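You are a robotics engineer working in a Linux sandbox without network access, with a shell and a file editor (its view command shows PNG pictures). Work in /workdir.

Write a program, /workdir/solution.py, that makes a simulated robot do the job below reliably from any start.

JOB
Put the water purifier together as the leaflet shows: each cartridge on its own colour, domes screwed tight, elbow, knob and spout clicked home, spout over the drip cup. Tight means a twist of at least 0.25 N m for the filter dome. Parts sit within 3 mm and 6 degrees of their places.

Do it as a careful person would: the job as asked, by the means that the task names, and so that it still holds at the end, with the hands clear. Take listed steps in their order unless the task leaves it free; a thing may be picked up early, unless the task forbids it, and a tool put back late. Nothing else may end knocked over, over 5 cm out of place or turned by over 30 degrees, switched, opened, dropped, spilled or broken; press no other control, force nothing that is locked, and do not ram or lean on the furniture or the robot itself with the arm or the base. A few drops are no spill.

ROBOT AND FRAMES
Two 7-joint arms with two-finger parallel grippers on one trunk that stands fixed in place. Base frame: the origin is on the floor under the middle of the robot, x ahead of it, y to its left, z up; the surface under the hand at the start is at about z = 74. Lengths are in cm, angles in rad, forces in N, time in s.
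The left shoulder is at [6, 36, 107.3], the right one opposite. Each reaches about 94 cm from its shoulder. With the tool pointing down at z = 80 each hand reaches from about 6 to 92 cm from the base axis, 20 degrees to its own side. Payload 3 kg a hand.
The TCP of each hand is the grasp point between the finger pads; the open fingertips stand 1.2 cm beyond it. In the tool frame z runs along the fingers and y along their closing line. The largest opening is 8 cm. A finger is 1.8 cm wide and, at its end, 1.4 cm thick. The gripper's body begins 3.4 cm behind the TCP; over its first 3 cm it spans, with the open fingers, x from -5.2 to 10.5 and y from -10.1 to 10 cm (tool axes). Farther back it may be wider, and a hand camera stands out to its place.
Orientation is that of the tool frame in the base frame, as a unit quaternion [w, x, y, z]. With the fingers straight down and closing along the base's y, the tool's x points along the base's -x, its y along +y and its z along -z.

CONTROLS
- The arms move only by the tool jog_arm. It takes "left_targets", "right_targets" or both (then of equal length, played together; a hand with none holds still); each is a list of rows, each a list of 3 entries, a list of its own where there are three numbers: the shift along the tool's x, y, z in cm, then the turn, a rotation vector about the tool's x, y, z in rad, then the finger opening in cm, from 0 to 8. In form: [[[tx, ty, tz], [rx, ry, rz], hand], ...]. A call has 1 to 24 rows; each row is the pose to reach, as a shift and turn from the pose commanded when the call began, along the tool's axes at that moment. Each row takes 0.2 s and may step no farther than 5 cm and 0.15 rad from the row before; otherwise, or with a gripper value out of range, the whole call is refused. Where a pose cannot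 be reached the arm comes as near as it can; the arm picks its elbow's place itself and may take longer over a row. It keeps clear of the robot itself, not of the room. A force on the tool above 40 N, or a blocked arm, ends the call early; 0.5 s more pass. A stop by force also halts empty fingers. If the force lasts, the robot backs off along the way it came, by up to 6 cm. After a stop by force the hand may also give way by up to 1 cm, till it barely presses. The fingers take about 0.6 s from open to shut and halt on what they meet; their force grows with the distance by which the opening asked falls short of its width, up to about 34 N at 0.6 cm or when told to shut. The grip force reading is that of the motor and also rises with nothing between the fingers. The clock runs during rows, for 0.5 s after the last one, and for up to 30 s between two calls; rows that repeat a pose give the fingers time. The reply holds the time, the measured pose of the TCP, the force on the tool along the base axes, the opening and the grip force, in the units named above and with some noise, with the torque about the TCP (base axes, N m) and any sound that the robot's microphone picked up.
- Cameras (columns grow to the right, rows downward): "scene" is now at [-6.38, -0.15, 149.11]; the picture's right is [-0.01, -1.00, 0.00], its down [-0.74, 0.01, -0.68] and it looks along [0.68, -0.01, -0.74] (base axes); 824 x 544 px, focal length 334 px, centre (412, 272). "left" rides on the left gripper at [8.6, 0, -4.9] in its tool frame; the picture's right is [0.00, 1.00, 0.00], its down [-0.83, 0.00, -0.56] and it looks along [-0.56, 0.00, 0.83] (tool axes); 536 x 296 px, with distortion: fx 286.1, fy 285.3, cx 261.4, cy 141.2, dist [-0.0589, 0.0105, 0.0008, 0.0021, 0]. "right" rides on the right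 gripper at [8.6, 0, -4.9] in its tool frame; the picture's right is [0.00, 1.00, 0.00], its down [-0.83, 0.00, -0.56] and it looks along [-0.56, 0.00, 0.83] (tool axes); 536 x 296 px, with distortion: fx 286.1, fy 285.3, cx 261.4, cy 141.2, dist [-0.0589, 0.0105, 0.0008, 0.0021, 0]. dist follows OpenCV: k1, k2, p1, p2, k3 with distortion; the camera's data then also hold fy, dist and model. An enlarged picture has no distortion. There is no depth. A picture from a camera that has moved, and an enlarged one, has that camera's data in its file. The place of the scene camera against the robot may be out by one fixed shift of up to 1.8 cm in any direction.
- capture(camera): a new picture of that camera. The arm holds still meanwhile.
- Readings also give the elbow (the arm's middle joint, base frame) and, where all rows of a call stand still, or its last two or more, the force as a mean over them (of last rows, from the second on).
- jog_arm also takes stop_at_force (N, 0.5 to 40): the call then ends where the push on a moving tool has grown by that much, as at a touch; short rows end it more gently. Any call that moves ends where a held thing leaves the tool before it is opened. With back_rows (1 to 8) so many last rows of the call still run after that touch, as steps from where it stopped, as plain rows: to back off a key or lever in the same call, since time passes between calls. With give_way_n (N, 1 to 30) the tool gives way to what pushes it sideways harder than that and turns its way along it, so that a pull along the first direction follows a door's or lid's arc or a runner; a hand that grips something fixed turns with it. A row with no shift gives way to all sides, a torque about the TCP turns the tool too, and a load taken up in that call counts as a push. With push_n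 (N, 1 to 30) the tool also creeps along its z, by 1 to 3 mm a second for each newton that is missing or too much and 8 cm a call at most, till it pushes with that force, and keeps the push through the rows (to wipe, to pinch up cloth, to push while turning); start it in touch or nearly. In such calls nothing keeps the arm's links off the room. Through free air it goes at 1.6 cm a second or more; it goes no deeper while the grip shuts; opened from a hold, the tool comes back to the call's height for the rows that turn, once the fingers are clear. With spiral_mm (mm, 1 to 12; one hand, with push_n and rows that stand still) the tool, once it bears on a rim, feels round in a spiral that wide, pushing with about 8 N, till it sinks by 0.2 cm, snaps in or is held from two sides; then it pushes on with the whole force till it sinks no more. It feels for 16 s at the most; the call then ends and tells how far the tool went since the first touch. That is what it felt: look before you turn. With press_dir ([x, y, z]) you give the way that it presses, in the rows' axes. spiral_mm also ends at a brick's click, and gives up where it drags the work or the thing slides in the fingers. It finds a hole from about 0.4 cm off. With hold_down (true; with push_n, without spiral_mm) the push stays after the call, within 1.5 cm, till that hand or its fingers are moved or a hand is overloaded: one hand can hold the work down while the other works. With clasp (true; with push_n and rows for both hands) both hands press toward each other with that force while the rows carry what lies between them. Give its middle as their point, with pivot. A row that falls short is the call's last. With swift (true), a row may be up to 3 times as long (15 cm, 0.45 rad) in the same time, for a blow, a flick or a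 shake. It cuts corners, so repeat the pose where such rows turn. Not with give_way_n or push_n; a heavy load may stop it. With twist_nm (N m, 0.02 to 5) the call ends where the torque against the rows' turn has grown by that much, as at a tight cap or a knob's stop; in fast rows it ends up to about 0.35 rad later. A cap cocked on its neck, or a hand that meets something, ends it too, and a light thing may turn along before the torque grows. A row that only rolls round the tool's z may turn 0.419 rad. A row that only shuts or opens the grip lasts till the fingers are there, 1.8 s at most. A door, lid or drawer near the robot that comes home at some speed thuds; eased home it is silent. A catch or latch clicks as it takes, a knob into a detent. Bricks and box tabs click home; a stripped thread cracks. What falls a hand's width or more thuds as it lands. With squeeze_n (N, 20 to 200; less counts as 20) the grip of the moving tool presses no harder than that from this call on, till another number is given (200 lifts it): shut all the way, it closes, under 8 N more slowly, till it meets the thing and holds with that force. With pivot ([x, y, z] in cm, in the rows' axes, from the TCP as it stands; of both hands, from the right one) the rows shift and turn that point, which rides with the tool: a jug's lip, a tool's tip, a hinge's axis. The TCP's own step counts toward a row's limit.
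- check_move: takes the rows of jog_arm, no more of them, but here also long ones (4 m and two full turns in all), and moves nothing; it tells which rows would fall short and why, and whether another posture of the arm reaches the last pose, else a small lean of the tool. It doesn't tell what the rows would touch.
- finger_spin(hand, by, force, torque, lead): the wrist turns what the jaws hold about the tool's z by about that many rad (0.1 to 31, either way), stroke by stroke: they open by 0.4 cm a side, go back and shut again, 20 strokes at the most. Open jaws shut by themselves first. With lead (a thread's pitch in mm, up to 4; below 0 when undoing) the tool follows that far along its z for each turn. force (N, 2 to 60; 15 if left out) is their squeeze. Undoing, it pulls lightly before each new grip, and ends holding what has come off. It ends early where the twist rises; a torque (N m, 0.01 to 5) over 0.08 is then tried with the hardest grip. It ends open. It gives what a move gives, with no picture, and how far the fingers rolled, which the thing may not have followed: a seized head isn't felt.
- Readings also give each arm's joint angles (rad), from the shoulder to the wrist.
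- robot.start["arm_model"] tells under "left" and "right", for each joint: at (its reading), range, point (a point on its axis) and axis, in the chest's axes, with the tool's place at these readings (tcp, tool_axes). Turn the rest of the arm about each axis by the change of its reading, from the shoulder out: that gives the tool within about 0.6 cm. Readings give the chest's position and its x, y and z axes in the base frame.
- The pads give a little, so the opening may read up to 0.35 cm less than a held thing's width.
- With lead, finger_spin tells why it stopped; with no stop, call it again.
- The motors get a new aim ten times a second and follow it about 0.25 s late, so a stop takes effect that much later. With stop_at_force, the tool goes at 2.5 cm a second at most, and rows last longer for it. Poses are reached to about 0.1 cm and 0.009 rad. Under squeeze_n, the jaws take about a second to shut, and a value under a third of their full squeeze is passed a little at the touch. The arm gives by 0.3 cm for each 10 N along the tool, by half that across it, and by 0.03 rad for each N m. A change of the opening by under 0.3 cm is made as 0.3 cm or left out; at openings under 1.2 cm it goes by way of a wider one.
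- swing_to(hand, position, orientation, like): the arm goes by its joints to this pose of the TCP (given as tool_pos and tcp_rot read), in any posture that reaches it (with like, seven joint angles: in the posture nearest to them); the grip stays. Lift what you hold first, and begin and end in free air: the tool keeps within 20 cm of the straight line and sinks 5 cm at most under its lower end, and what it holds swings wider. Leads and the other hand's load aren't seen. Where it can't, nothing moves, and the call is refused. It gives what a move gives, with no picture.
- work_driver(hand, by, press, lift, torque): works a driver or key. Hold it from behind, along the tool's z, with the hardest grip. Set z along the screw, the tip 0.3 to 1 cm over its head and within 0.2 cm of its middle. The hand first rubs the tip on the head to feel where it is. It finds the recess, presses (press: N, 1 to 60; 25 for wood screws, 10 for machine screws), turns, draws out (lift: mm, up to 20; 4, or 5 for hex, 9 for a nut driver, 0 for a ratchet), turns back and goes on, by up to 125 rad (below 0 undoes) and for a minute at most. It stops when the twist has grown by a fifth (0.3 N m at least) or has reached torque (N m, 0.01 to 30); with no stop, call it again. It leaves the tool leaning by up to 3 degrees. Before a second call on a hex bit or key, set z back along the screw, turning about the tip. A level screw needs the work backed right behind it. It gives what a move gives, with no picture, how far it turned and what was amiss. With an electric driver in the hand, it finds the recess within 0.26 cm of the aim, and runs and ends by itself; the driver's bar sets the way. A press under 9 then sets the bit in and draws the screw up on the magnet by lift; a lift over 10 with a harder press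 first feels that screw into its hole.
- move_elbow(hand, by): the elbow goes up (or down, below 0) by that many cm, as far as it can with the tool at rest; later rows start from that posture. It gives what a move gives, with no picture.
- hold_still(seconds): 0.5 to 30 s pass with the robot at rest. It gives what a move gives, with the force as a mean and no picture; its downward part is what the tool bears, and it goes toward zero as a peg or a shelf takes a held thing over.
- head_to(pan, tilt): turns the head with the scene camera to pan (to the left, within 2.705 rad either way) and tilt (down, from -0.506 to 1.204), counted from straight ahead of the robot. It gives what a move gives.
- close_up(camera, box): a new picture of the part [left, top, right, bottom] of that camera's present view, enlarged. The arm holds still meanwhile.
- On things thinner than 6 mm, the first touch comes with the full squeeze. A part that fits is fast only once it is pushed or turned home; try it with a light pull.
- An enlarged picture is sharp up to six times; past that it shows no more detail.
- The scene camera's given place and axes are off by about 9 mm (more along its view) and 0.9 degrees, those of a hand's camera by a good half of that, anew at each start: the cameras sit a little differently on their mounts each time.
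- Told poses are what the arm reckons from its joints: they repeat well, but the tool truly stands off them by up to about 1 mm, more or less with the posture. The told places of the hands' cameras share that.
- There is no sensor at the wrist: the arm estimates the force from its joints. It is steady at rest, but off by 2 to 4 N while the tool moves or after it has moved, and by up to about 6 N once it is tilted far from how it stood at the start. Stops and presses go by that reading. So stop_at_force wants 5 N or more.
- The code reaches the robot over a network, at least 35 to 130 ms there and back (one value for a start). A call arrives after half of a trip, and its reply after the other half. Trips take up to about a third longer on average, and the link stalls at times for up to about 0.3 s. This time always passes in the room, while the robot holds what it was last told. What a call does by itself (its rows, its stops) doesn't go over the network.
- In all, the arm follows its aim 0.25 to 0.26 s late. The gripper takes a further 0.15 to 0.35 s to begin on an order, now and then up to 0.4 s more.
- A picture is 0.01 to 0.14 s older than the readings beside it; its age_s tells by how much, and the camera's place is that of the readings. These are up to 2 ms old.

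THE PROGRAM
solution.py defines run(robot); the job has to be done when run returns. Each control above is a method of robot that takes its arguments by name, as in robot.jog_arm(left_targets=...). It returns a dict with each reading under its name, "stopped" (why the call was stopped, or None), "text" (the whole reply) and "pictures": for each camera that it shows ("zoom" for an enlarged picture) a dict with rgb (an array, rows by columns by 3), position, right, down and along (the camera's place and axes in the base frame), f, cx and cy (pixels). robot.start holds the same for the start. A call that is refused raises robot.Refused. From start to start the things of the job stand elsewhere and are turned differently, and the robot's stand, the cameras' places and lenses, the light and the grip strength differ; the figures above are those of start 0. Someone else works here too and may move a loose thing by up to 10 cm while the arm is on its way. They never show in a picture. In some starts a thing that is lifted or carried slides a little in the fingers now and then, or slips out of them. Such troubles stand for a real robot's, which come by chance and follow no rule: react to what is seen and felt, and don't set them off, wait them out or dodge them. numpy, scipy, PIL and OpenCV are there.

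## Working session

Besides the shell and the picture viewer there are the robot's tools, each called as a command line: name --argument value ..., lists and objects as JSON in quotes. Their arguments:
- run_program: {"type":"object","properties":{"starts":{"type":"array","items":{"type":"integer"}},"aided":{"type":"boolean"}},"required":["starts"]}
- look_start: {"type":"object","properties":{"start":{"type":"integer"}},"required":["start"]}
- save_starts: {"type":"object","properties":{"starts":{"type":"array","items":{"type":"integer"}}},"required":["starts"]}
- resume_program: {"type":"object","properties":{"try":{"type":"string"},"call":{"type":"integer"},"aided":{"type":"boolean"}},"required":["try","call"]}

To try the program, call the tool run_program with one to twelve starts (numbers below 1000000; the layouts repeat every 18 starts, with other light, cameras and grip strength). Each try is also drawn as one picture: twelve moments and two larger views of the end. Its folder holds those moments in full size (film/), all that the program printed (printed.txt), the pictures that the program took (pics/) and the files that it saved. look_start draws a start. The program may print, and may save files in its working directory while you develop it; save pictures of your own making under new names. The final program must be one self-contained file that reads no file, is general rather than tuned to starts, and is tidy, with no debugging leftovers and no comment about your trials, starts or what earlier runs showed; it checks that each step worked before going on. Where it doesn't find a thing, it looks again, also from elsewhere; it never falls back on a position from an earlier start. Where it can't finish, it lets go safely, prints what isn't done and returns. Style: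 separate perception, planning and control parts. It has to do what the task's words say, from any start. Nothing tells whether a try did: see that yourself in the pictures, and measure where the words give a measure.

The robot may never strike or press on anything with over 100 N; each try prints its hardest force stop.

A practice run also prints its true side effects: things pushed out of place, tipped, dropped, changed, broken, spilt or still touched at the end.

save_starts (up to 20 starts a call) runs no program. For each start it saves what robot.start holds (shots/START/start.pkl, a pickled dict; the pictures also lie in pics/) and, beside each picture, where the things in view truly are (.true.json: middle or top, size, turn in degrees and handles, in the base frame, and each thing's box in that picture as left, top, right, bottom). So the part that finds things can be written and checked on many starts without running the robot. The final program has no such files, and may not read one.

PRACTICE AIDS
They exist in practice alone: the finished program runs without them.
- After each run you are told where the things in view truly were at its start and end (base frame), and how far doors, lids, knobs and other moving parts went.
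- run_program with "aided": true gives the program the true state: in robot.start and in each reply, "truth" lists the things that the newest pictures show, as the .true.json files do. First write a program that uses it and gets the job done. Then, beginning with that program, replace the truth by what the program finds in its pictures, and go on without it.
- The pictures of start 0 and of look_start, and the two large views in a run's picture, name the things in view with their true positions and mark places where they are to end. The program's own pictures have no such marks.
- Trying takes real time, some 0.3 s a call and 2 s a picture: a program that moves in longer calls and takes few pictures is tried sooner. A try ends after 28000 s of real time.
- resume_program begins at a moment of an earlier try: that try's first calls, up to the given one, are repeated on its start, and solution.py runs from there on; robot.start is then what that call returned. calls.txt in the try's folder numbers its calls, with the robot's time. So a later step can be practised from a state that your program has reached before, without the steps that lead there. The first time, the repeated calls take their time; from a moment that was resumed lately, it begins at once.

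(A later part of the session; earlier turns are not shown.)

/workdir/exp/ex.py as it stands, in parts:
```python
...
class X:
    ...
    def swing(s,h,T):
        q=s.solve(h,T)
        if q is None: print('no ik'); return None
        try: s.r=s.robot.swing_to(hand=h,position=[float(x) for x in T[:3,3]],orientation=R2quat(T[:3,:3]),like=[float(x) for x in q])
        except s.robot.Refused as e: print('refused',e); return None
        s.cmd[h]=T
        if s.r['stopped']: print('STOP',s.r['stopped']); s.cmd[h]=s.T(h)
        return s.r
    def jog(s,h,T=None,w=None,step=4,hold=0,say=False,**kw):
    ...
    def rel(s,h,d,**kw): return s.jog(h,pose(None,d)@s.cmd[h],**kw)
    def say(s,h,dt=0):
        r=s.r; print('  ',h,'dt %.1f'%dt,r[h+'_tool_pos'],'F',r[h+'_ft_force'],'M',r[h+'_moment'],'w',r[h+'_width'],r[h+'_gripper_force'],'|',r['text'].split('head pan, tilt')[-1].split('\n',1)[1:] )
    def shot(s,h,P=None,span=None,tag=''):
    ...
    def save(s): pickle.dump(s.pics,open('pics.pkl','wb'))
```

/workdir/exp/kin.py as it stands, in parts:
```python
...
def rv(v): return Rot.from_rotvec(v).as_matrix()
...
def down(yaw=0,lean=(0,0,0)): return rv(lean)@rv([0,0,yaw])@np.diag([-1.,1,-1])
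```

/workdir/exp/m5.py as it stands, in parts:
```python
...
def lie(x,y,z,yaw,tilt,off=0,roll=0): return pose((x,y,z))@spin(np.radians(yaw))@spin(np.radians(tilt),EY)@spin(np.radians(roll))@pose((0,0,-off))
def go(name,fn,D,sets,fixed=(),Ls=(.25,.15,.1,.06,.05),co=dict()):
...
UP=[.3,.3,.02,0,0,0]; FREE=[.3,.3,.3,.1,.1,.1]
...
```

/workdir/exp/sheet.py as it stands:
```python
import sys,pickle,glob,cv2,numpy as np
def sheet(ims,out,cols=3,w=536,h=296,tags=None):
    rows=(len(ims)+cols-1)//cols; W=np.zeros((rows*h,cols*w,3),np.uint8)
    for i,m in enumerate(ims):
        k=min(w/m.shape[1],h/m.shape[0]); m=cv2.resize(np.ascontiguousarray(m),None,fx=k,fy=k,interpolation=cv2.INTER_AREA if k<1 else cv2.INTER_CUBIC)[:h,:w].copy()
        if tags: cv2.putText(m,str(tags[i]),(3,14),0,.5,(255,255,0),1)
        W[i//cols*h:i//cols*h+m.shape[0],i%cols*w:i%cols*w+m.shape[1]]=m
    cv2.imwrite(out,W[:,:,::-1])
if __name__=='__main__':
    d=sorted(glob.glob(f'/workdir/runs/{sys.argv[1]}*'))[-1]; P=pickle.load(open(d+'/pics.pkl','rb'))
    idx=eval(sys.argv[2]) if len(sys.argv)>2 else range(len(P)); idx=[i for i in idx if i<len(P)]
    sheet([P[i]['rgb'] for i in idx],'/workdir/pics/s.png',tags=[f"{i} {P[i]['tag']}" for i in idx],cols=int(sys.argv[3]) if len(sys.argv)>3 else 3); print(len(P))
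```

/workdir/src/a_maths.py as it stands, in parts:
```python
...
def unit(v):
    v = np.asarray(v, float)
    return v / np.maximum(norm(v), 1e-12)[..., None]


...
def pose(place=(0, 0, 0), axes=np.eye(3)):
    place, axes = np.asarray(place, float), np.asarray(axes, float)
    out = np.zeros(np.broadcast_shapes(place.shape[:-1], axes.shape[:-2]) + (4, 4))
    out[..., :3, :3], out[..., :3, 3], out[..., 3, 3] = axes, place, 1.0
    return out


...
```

View /workdir/pics/s.png

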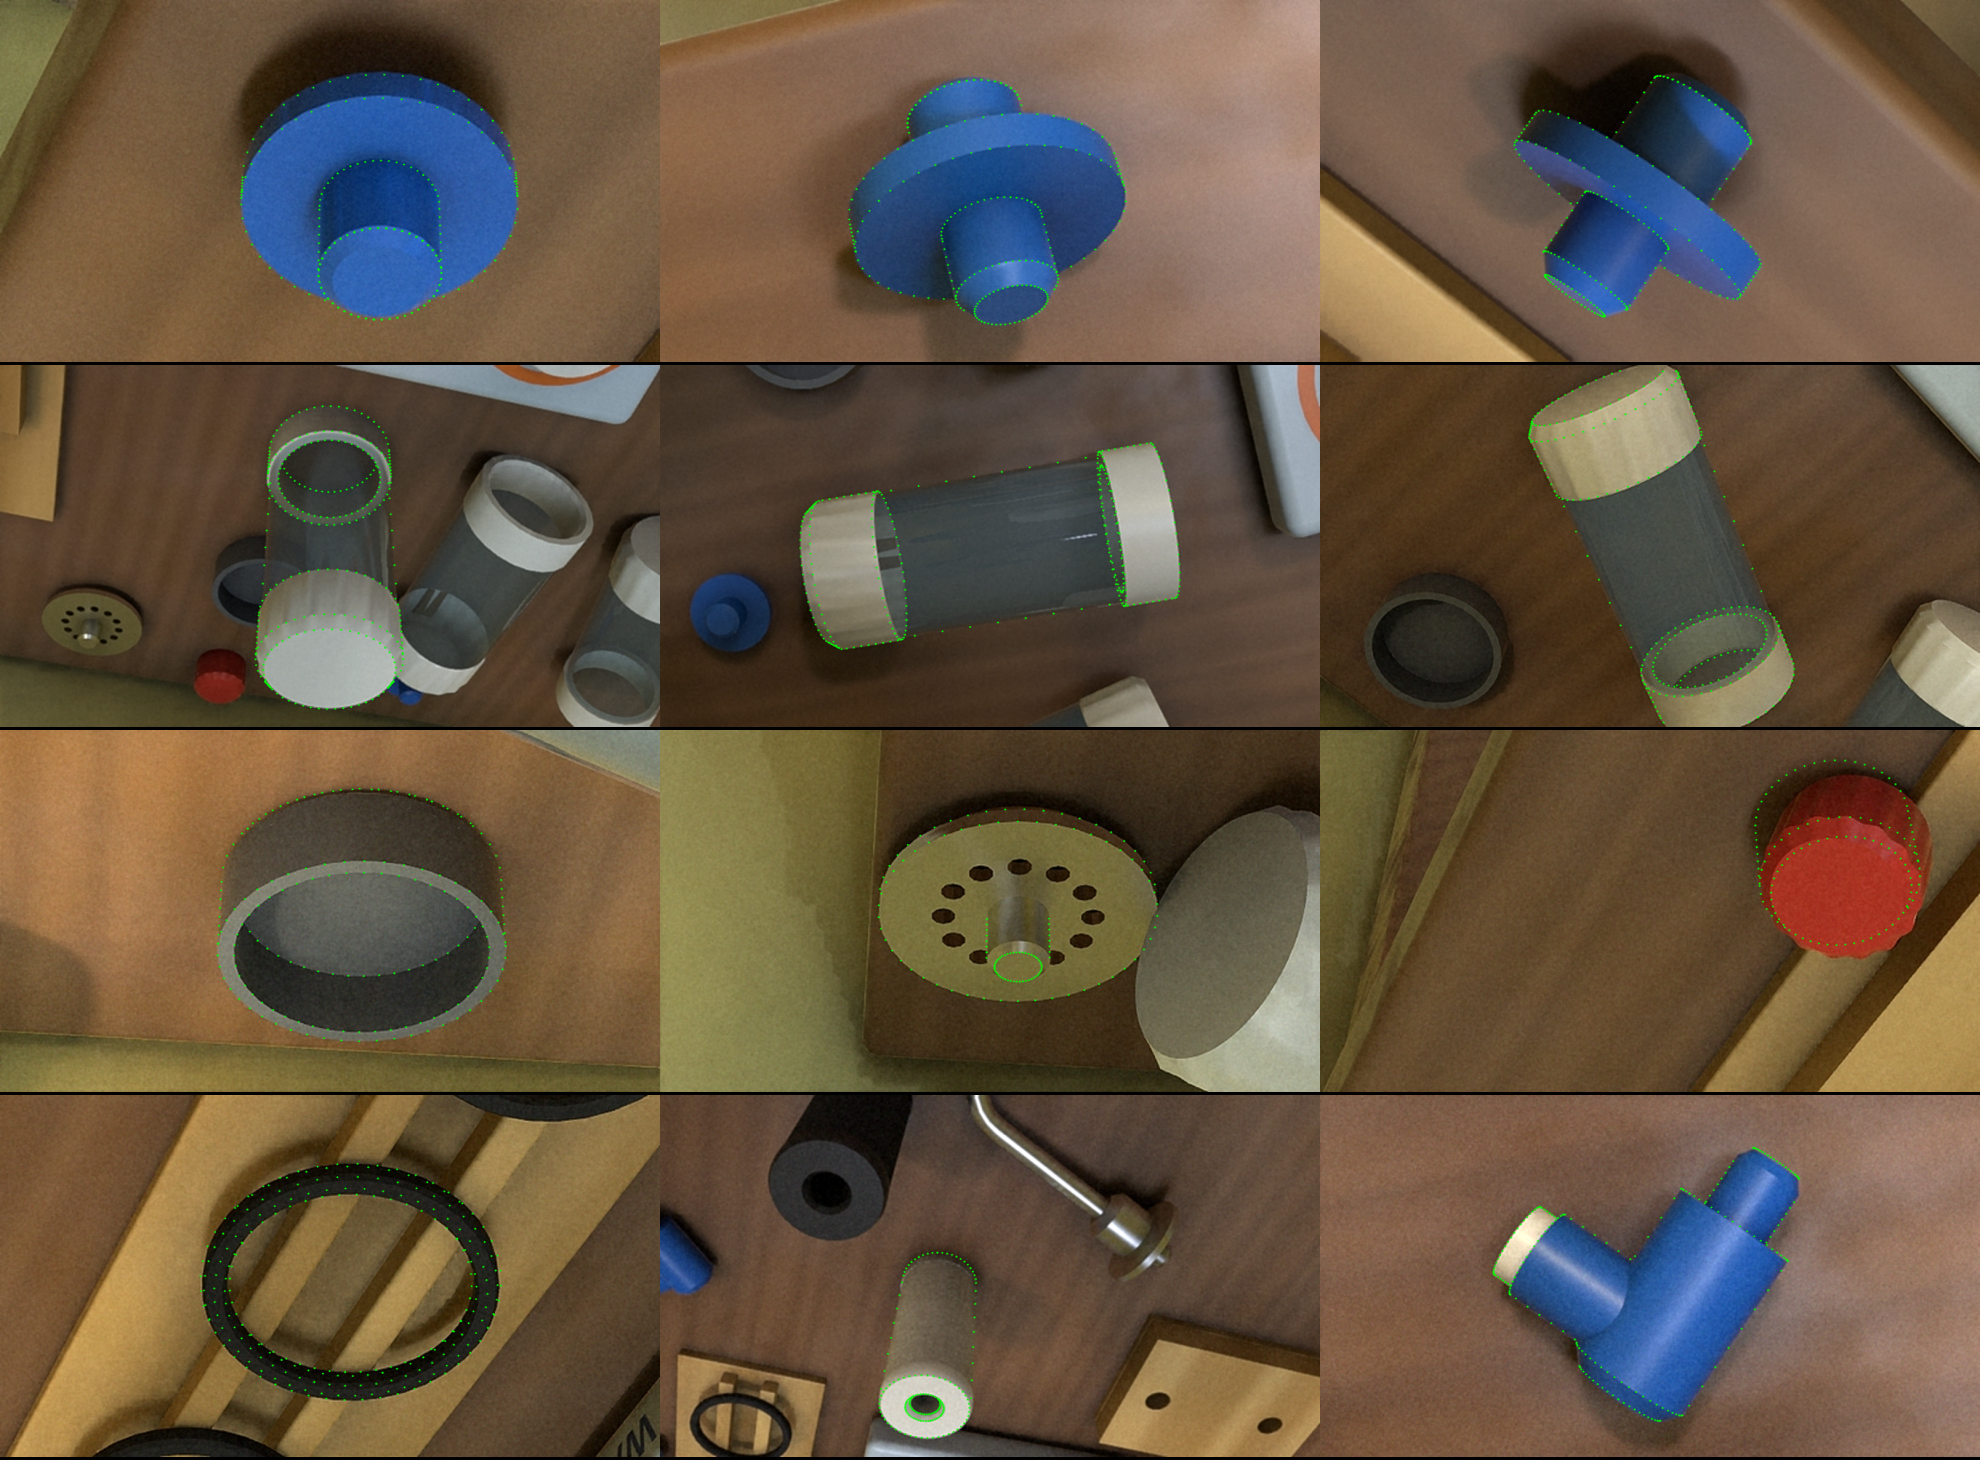

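View /workdir/pics/o.png

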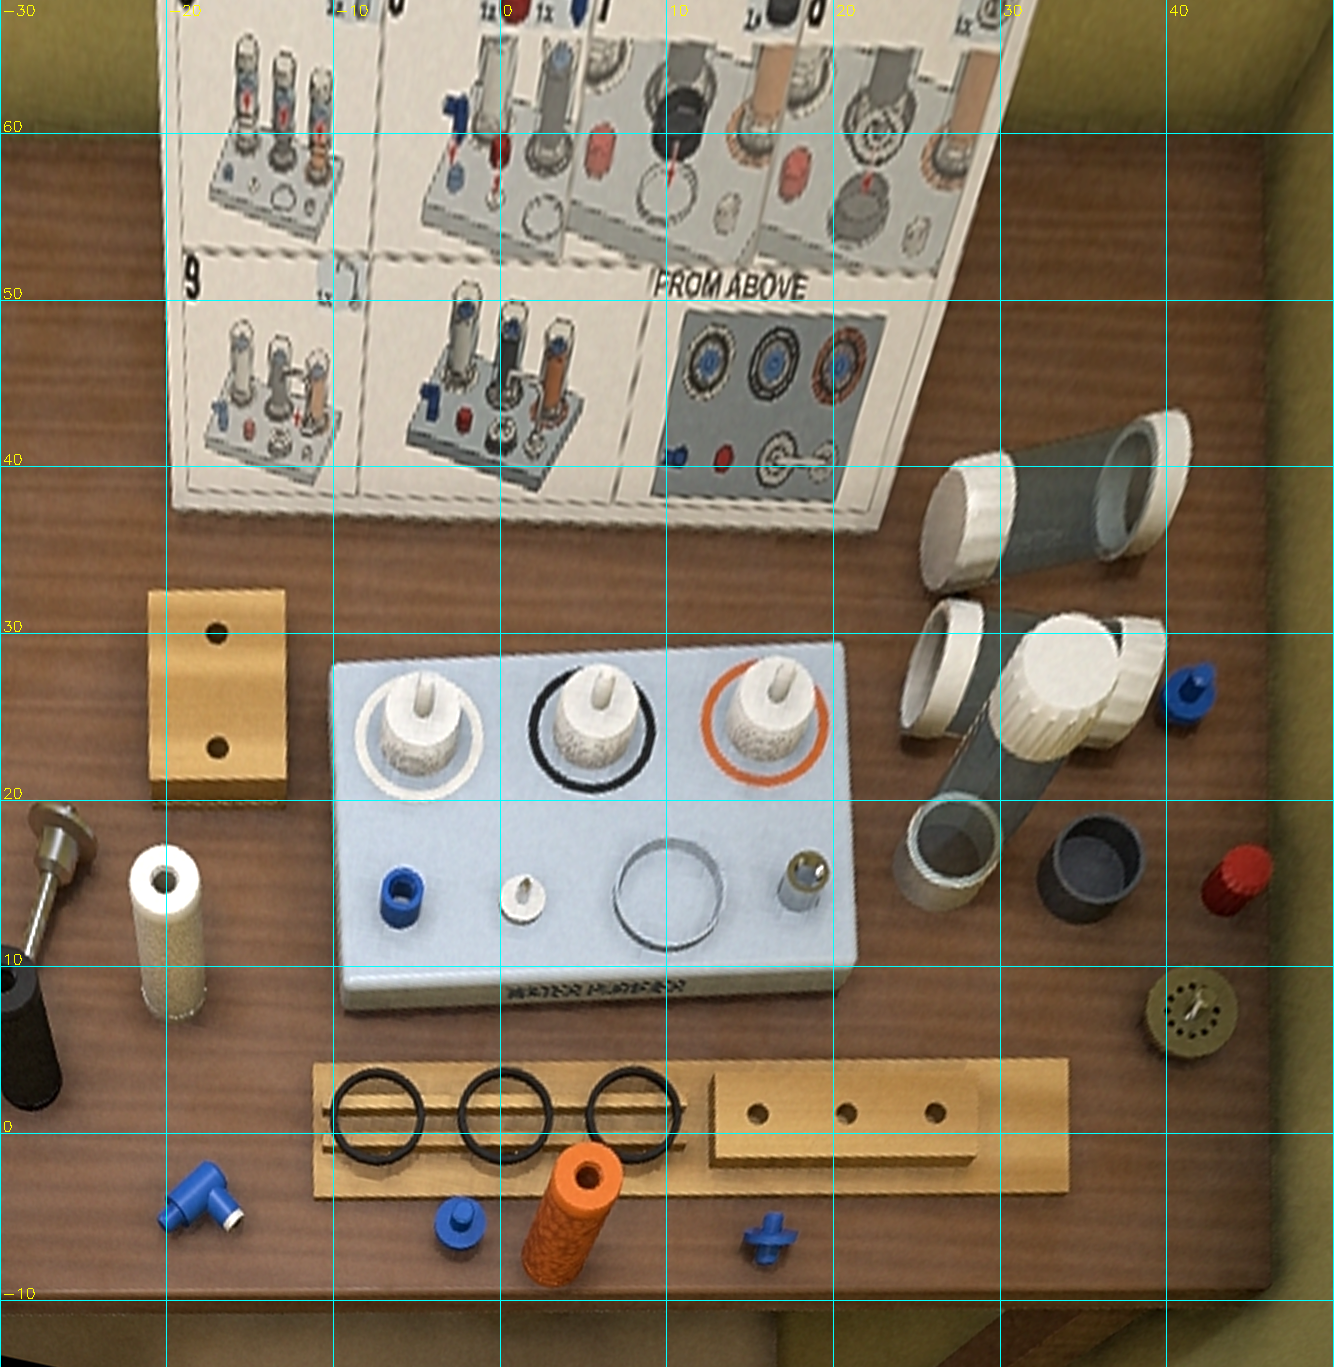

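```bash
cd /workdir/exp; cat > m7.py <<'E'
from m5 import *
o=go('knob',knob,dict(r=1.45,c=1.7,t=1.2,h=2.),[(lie(43.9,-25.8,74.6,0,0),P5[47:49],UP)],co=dict(sx=.5,n=1000))[1:]
z=unit(np.array([41.755,27.99,74.5])-[52.013,27.08,76.05]); x=unit(np.array([1.,7.5,0])); x=unit(x-z*(x@z))
T=pose((52.15,27.07,76.08),np.column_stack([x,np.cross(z,x),z]))
o+=go('spout',spout,dict(pl=1.2,pr=.59,fr=2.1,fh=.3,hr=1.1,hh=2.5,ht=.9,tr=.5,R1=2.,H=10.55,L=7.5,R2=1.2,E=8.2),[(T,P7[41:45],FREE)],co=dict(sx=.1,sa=.02,tilt=0.02))[:3]
sheet(o,'/workdir/pics/s.png',2,660,365)
E
python3 m7.py
cd ..
cat > solution.py <<'E'
import sys; sys.path.insert(0,'/workdir/exp')
from ex import *
B=pose(rv([0,0,np.radians(-94.1)]),[67.035,-18.614,74])
def b(x,y,z): return (B@[x,y,z,1])[:3]
YB=np.radians(-4.1)
def run(robot):
    x=X(robot); h='right'
    def probe(n,d=.1,lim=25):
        for i in range(n):
            r=x.rel(h,[0,0,-d],hold=1); x.say(h)
            if abs(r[h+'_ft_force'][2])>lim or r['stopped']: break
    def own(tag): 
        r=robot.close_up(camera=h,box=[110,130,410,296]); p=r['pictures']['zoom']; p.update(cam=h,tag=tag,tool={k:x.T(k) for k in x.A},width={k:x.r[k+'_width'] for k in x.A}); x.pics.append(p)
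    def sc(P,tag,span=12): x.shot('scene',P,span,tag)
    x.swing('left',pose(down(),[35,45,112])); x.shot('scene'); x.pics.pop()
    print('RING')
    x.swing(h,pose(down(np.radians(-97)+np.pi),[50.69,-11.335,88])); x.jog(h,w=6.6,hold=2)
    x.rel(h,[0,0,76.5-88]); own('ring open')
    for w in (5.9,5.6,5.3,5.0): x.jog(h,w=w,hold=4,say=True); own('ring %.1f'%w)
    x.rel(h,[0,0,9],say=True); own('ring up')
    x.jog(h,pose(down(YB),b(0,4.5,11.5)),say=True); own('ring over')
    x.jog(h,pose(down(YB),b(0,4.5,5.8)),say=True); probe(6,.3); own('ring low')
    x.jog(h,w=6.6,hold=4,say=True); x.rel(h,[0,0,8]); own('ring placed')
    print('CART')
    x.jog(h,pose(down(),[55.4,6.6,90]),w=6); x.rel(h,[0,0,81.3-90]); x.jog(h,w=0,hold=5,say=True,squeeze_n=20); x.rel(h,[0,0,12],say=True); own('cart')
    x.jog(h,pose(down(YB),b(0,4.5,6.2+7.3+1.5))); own('cart over')
    x.rel(h,[0,0,-1.8]); probe(8,.2,15); x.jog(h,w=5,hold=4,say=True); x.rel(h,[0,0,6]); own('cart placed')
    print('STOP')
    x.jog(h,pose(down(),[43.04,-4.06,92]),w=3); x.rel(h,[0,0,76.75-92]); own('stop open'); x.jog(h,w=0,hold=5,say=True); x.rel(h,[0,0,17],say=True); own('stop')
    x.jog(h,pose(down(YB),b(0,4.5,13.1+1.75+2.5))); own('stop over')
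    x.rel(h,[0,0,-1.5]); probe(8,.2,15); x.jog(h,w=3,hold=4,say=True); x.rel(h,[0,0,6]); own('stop placed')
    print('DOME')
    a=unit([-0.88,0.475,0]); P=np.array([70.587,-46.405,76.75])+10.8*a
    z=unit(-a-[0,0,1]); xx=unit(-a+[0,0,1]); G=pose(np.column_stack([xx,np.cross(z,xx),z]),P)
    x.jog(h,w=7.5); x.swing(h,pose(None,[0,0,22])@G); x.jog(h,G@pose(None,[0,0,-7])); own('dome pre'); x.jog(h,G,step=2); x.jog(h,w=0,hold=5,say=True,squeeze_n=200); own('dome'); x.rel(h,[0,0,26],say=True); own('dome up')
    x.save()
    for yaw in (YB,):
        G2=pose(down(yaw,(0,0,0))@rv([0,-np.pi/4,0]),b(0,4.5,15.5+10.8+2))
        print(G2[:3,:3]); x.swing(h,G2); x.say(h); own('dome over'); sc(b(0,4.5,18),'dome over',30)
    x.save()
E
```

```text
knob {'r': 1.46, 'c': 1.75, 't': 1.17, 'h': 1.95}
     at [ 43.999 -25.397  74.599] z [-0. -0.  1.] x [0.999 0.044 0.   ]
spout {'pl': 1.18, 'pr': 0.54, 'fr': 2.08, 'fh': 0.32, 'hr': 1.15, 'hh': 2.43, 'ht': 0.93, 'tr': 0.45, 'R1': 1.95, 'H': 10.5, 'L': 7.53, 'R2': 1.24, 'E': 8.15}
     at [52.07  26.864 76.116] z [-0.981  0.109 -0.161] x [ 0.118  0.992 -0.048]
```

run_program --starts '[2]' --aided true

```text
start 2: the program ran to its end; ended at 88 s after 80 calls; force stops 0; side effects: wp dome1 is still touched; picture: runs/008_start2/film.png
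truly, at the start (base frame, cm): purifier base middle [67.0, -18.6, 77.1], turned -94.0 degrees; sealing ring middle [51.6, -3.9, 75.7], turned -97.0 degrees; sediment cartridge middle [53.0, 14.5, 78.2], turned -60.0 degrees; cartridge stopper middle [43.1, -4.1, 75.3], turned 176.0 degrees; sealing ring middle [50.8, -11.4, 75.7], turned -97.0 degrees; carbon cartridge middle [55.4, 6.6, 78.2], turned -165.0 degrees; cartridge stopper middle [40.9, -41.4, 75.3], turned -132.0 degrees; sealing ring middle [49.9, -18.8, 75.7], turned -97.0 degrees; mineral cartridge middle [67.2, 14.5, 78.2], turned -165.0 degrees; cartridge stopper middle [54.2, -25.7, 75.3], turned -98.0 degrees; drip cup middle [61.2, -53.1, 74.9], turned 4.0 degrees; drip grid middle [38.5, -50.4, 75.1], turned -1.0 degrees; filter dome middle [47.2, -52.4, 76.7], turned -125.0 degrees; filter dome middle [65.2, -43.5, 76.7], turned -118.0 degrees; filter dome middle [78.6, -44.4, 76.7], turned -165.0 degrees; hose elbow middle [43.4, 6.3, 75.0], turned -107.0 degrees
truly, at the end (base frame, cm): purifier base middle [67.0, -18.6, 77.1], turned -94.0 degrees; sealing ring middle [51.6, -3.9, 75.7], turned -97.0 degrees; sediment cartridge middle [53.0, 14.5, 78.2], turned -60.0 degrees; cartridge stopper middle [71.7, -18.9, 87.9], turned 171.0 degrees; sealing ring middle [50.7, -11.4, 75.7], turned -97.0 degrees; carbon cartridge middle [71.6, -18.9, 82.8], turned -169.0 degrees; cartridge stopper middle [40.9, -41.4, 75.3], turned -132.0 degrees; sealing ring middle [49.9, -18.8, 75.7], turned -97.0 degrees; mineral cartridge middle [67.2, 14.5, 78.2], turned -165.0 degrees; cartridge stopper middle [54.2, -25.7, 75.3], turned -98.0 degrees; drip cup middle [61.2, -53.1, 74.9], turned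 4.0 degrees; drip grid middle [38.5, -50.4, 75.1], turned -1.0 degrees; filter dome middle [47.2, -52.4, 76.7], turned -125.0 degrees; filter dome middle [65.1, -43.5, 102.7], turned -118.0 degrees; filter dome middle [78.6, -44.4, 76.7], turned -165.0 degrees; hose elbow middle [43.4, 6.3, 75.0], turned -107.0 degrees
37, 6.65, 81.28] F [-0.3, -1.4, 1.5] M [0.18, 0.22, 0.01] w 3.8 19.6 | []
   right dt 1.4 [55.39, 6.56, 93.29] F [-1.0, -1.5, -0.5] M [0.31, 0.08, 0.08] w 3.8 20.7 | []
   right dt 0.0 [71.53, -18.94, 86.99] F [-1.0, -2.0, 2.3] M [0.31, 0.13, 0.18] w 3.8 20.0 | []
   right dt 0.0 [71.53, -18.94, 86.8] F [-0.8, -1.4, 1.8] M [0.27, 0.13, 0.21] w 3.8 20.3 | []
   right dt 0.0 [71.52, -18.94, 86.64] F [-1.0, -1.3, 2.1] M [0.3, 0.11, 0.16] w 3.8 20.0 | []
   right dt 0.0 [71.55, -18.93, 86.39] F [-1.4, -1.6, 2.1] M [0.34, 0.05, 0.17] w 3.8 20.2 | []
   right dt 0.0 [71.54, -18.92, 86.24] F [-0.7, -1.2, 2.3] M [0.23, 0.17, 0.19] w 3.8 20.4 | []
   right dt 0.0 [71.52, -18.92, 85.98] F [-0.6, -1.1, 2.0] M [0.28, 0.15, 0.09] w 3.8 19.9 | []
   right dt 0.0 [71.56, -18.94, 85.89] F [-1.1, -1.8, 2.8] M [0.33, 0.14, 0.1] w 3.8 19.8 | []
   right dt 0.0 [71.57, -18.93, 85.89] F [-1.8, -2.1, 6.4] M [0.31, 0.18, 0.09] w 3.8 19.5 | []
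   right dt 2.4 [71.57, -18.93, 85.89] F [-0.7, -1.7, 2.4] M [0.35, 0.16, 0.11] w 4.99 0.1 | []
STOP
   right dt 2.7 [43.01, -4.03, 76.75] F [0.3, -0.6, 0.7] M [0.2, 0.19, 0.25] w 1.2 18.6 | []
   right dt 1.6 [42.98, -4.11, 93.77] F [-1.0, -2.4, -1.6] M [0.17, 0.0, -0.15] w 1.2 18.8 | []
   right dt 0.0 [71.54, -18.91, 89.72] F [-0.2, -1.7, 1.0] M [0.18, 0.06, 0.11] w 1.2 18.6 | []
   right dt 0.0 [71.53, -18.91, 89.43] F [0.1, -1.4, 0.8] M [0.07, 0.21, 0.06] w 1.2 18.1 | []
   right dt 0.0 [71.55, -18.9, 89.43] F [-1.0, -1.9, 5.2] M [0.07, 0.25, 0.05] w 1.2 18.6 | []
   right dt 0.0 [71.58, -18.9, 89.43] F [-1.5, -2.0, 8.2] M [0.06, 0.21, 0.1] w 1.2 18.3 | []
   right dt 0.0 [71.55, -18.92, 89.42] F [-2.3, -1.4, 10.7] M [0.0, 0.16, 0.09] w 1.2 18.8 | []
   right dt 0.0 [71.6, -18.92, 89.39] F [-3.5, -1.5, 13.2] M [0.02, 0.13, 0.06] w 1.2 18.3 | []
   right dt 0.0 [71.63, -18.93, 89.32] F [-3.3, -1.6, 13.9] M [0.05, 0.1, 0.05] w 1.2 18.2 | []
   right dt 0.0 [71.68, -18.92, 89.23] F [-2.8, -2.2, 16.4] M [0.07, 0.05, 0.08] w 1.2 17.5 | []
   right dt 2.5 [71.68, -18.91, 89.23] F [-1.4, -1.2, 0.1] M [0.03, 0.02, 0.11] w 3.0 0.0 | []
DOME
   right dt 2.2 [61.09, -41.24, 76.72] F [0.9, -1.9, 0.5] M [0.11, 0.05, 0.2] w 5.28 33.2 | []
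   right dt 2.1 [61.05, -41.23, 102.75] F [0.9, -3.0, -3.0] M [0.19, -0.13, 0.17] w 5.28 32.7 | []
[[-0.705  0.071  0.705]
 [ 0.051  0.997 -0.051]
 [-0.707  0.    -0.707]]
refused it found no way there; nothing moved
   right dt 0.0 [61.05, -41.23, 102.75] F [0.9, -3.0, -3.0] M [0.19, -0.13, 0.17] w 5.28 32.7 | []
```

```bash
cd /workdir; cp pics/s.png pics/s1.png; cat runs/008*/printed.txt | cut -c1-220; python3 exp/sheet.py 008 "[0,2,4,6,7,8,9,10,11,12,14,15,16,17,19,20]" 4; tail -5 runs/008*/calls.txt
```

```text
RING
   right dt 2.1 [50.67, -11.35, 76.44] F [-0.1, -1.8, 1.7] M [0.19, 0.23, -0.09] w 5.9 0.0 | []
   right dt 1.7 [50.67, -11.35, 76.44] F [-0.2, -1.7, 1.7] M [0.19, 0.23, -0.09] w 5.6 0.1 | []
   right dt 1.7 [50.66, -11.35, 76.44] F [-0.2, -1.7, 1.7] M [0.18, 0.23, -0.09] w 5.36 1.7 | []
   right dt 2.0 [50.67, -11.35, 76.44] F [-0.3, -1.8, 1.8] M [0.19, 0.23, -0.09] w 4.91 2.0 | []
   right dt 1.4 [50.68, -11.38, 85.55] F [-1.6, -1.7, -0.4] M [0.37, -0.08, 0.15] w 4.85 0.0 | []
   right dt 2.9 [71.52, -18.95, 85.44] F [-0.5, -1.1, 0.1] M [0.14, 0.15, 0.12] w 4.85 0.0 | []
   right dt 1.2 [71.53, -18.93, 79.77] F [-0.2, -1.8, -1.2] M [0.3, 0.19, 0.22] w 4.85 0.1 | []
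   right dt 0.0 [71.53, -18.94, 79.49] F [-0.5, -2.5, 0.3] M [0.36, 0.1, 0.26] w 4.85 0.0 | []
   right dt 0.0 [71.51, -18.92, 79.19] F [0.1, -2.5, 0.8] M [0.31, 0.07, 0.17] w 4.85 0.1 | []
   right dt 0.0 [71.53, -18.94, 78.88] F [-0.4, -1.7, 0.1] M [0.24, -0.01, 0.03] w 4.85 0.1 | []
   right dt 0.0 [71.53, -18.93, 78.63] F [-0.3, -2.3, -0.1] M [0.3, 0.11, 0.03] w 4.85 0.0 | []
   right dt 0.0 [71.52, -18.92, 78.27] F [-0.7, -0.8, 0.5] M [0.09, 0.12, 0.02] w 4.85 0.0 | []
   right dt 0.0 [71.53, -18.91, 78.02] F [-0.7, -1.2, 1.1] M [0.05, 0.01, 0.03] w 4.85 0.1 | []
   right dt 2.1 [71.52, -18.92, 78.01] F [-0.5, -1.2, 1.1] M [0.06, 0.03, 0.03] w 6.66 0.1 | []
CART
   right dt 2.8 [55.37, 6.65, 81.28] F [-0.3, -1.4, 1.5] M [0.18, 0.22, 0.01] w 3.8 19.6 | []
   right dt 1.4 [55.39, 6.56, 93.29] F [-1.0, -1.5, -0.5] M [0.31, 0.08, 0.08] w 3.8 20.7 | []
   right dt 0.0 [71.53, -18.94, 86.99] F [-1.0, -2.0, 2.3] M [0.31, 0.13, 0.18] w 3.8 20.0 | []
   right dt 0.0 [71.53, -18.94, 86.8] F [-0.8, -1.4, 1.8] M [0.27, 0.13, 0.21] w 3.8 20.3 | []
   right dt 0.0 [71.52, -18.94, 86.64] F [-1.0, -1.3, 2.1] M [0.3, 0.11, 0.16] w 3.8 20.0 | []
   right dt 0.0 [71.55, -18.93, 86.39] F [-1.4, -1.6, 2.1] M [0.34, 0.05, 0.17] w 3.8 20.2 | []
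   right dt 0.0 [71.54, -18.92, 86.24] F [-0.7, -1.2, 2.3] M [0.23, 0.17, 0.19] w 3.8 20.4 | []
   right dt 0.0 [71.52, -18.92, 85.98] F [-0.6, -1.1, 2.0] M [0.28, 0.15, 0.09] w 3.8 19.9 | []
   right dt 0.0 [71.56, -18.94, 85.89] F [-1.1, -1.8, 2.8] M [0.33, 0.14, 0.1] w 3.8 19.8 | []
   right dt 0.0 [71.57, -18.93, 85.89] F [-1.8, -2.1, 6.4] M [0.31, 0.18, 0.09] w 3.8 19.5 | []
   right dt 2.4 [71.57, -18.93, 85.89] F [-0.7, -1.7, 2.4] M [0.35, 0.16, 0.11] w 4.99 0.1 | []
STOP
   right dt 2.7 [43.01, -4.03, 76.75] F [0.3, -0.6, 0.7] M [0.2, 0.19, 0.25] w 1.2 18.6 | []
   right dt 1.6 [42.98, -4.11, 93.77] F [-1.0, -2.4, -1.6] M [0.17, 0.0, -0.15] w 1.2 18.8 | []
   right dt 0.0 [71.54, -18.91, 89.72] F [-0.2, -1.7, 1.0] M [0.18, 0.06, 0.11] w 1.2 18.6 | []
   right dt 0.0 [71.53, -18.91, 89.43] F [0.1, -1.4, 0.8] M [0.07, 0.21, 0.06] w 1.2 18.1 | []
   right dt 0.0 [71.55, -18.9, 89.43] F [-1.0, -1.9, 5.2] M [0.07, 0.25, 0.05] w 1.2 18.6 | []
   right dt 0.0 [71.58, -18.9, 89.43] F [-1.5, -2.0, 8.2] M [0.06, 0.21, 0.1] w 1.2 18.3 | []
   right dt 0.0 [71.55, -18.92, 89.42] F [-2.3, -1.4, 10.7] M [0.0, 0.16, 0.09] w 1.2 18.8 | []
   right dt 0.0 [71.6, -18.92, 89.39] F [-3.5, -1.5, 13.2] M [0.02, 0.13, 0.06] w 1.2 18.3 | []
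   right dt 0.0 [71.63, -18.93, 89.32] F [-3.3, -1.6, 13.9] M [0.05, 0.1, 0.05] w 1.2 18.2 | []
   right dt 0.0 [71.68, -18.92, 89.23] F [-2.8, -2.2, 16.4] M [0.07, 0.05, 0.08] w 1.2 17.5 | []
   right dt 2.5 [71.68, -18.91, 89.23] F [-1.4, -1.2, 0.1] M [0.03, 0.02, 0.11] w 3.0 0.0 | []
DOME
   right dt 2.2 [61.09, -41.24, 76.72] F [0.9, -1.9, 0.5] M [0.11, 0.05, 0.2] w 5.28 33.2 | []
   right dt 2.1 [61.05, -41.23, 102.75] F [0.9, -3.0, -3.0] M [0.19, -0.13, 0.17] w 5.28 32.7 | []
[[-0.705  0.071  0.705]
 [ 0.051  0.997 -0.051]
 [-0.707  0.    -0.707]]
refused it found no way there; nothing moved
   right dt 0.0 [61.05, -41.23, 102.75] F [0.9, -3.0, -3.0] M [0.19, -0.13, 0.17] w 5.28 32.7 | []
21
75 85.8 s close_up
76 87.8 s jog_arm
77 87.9 s close_up
78 88.2 s close_up
79 88.2 s close_up
```

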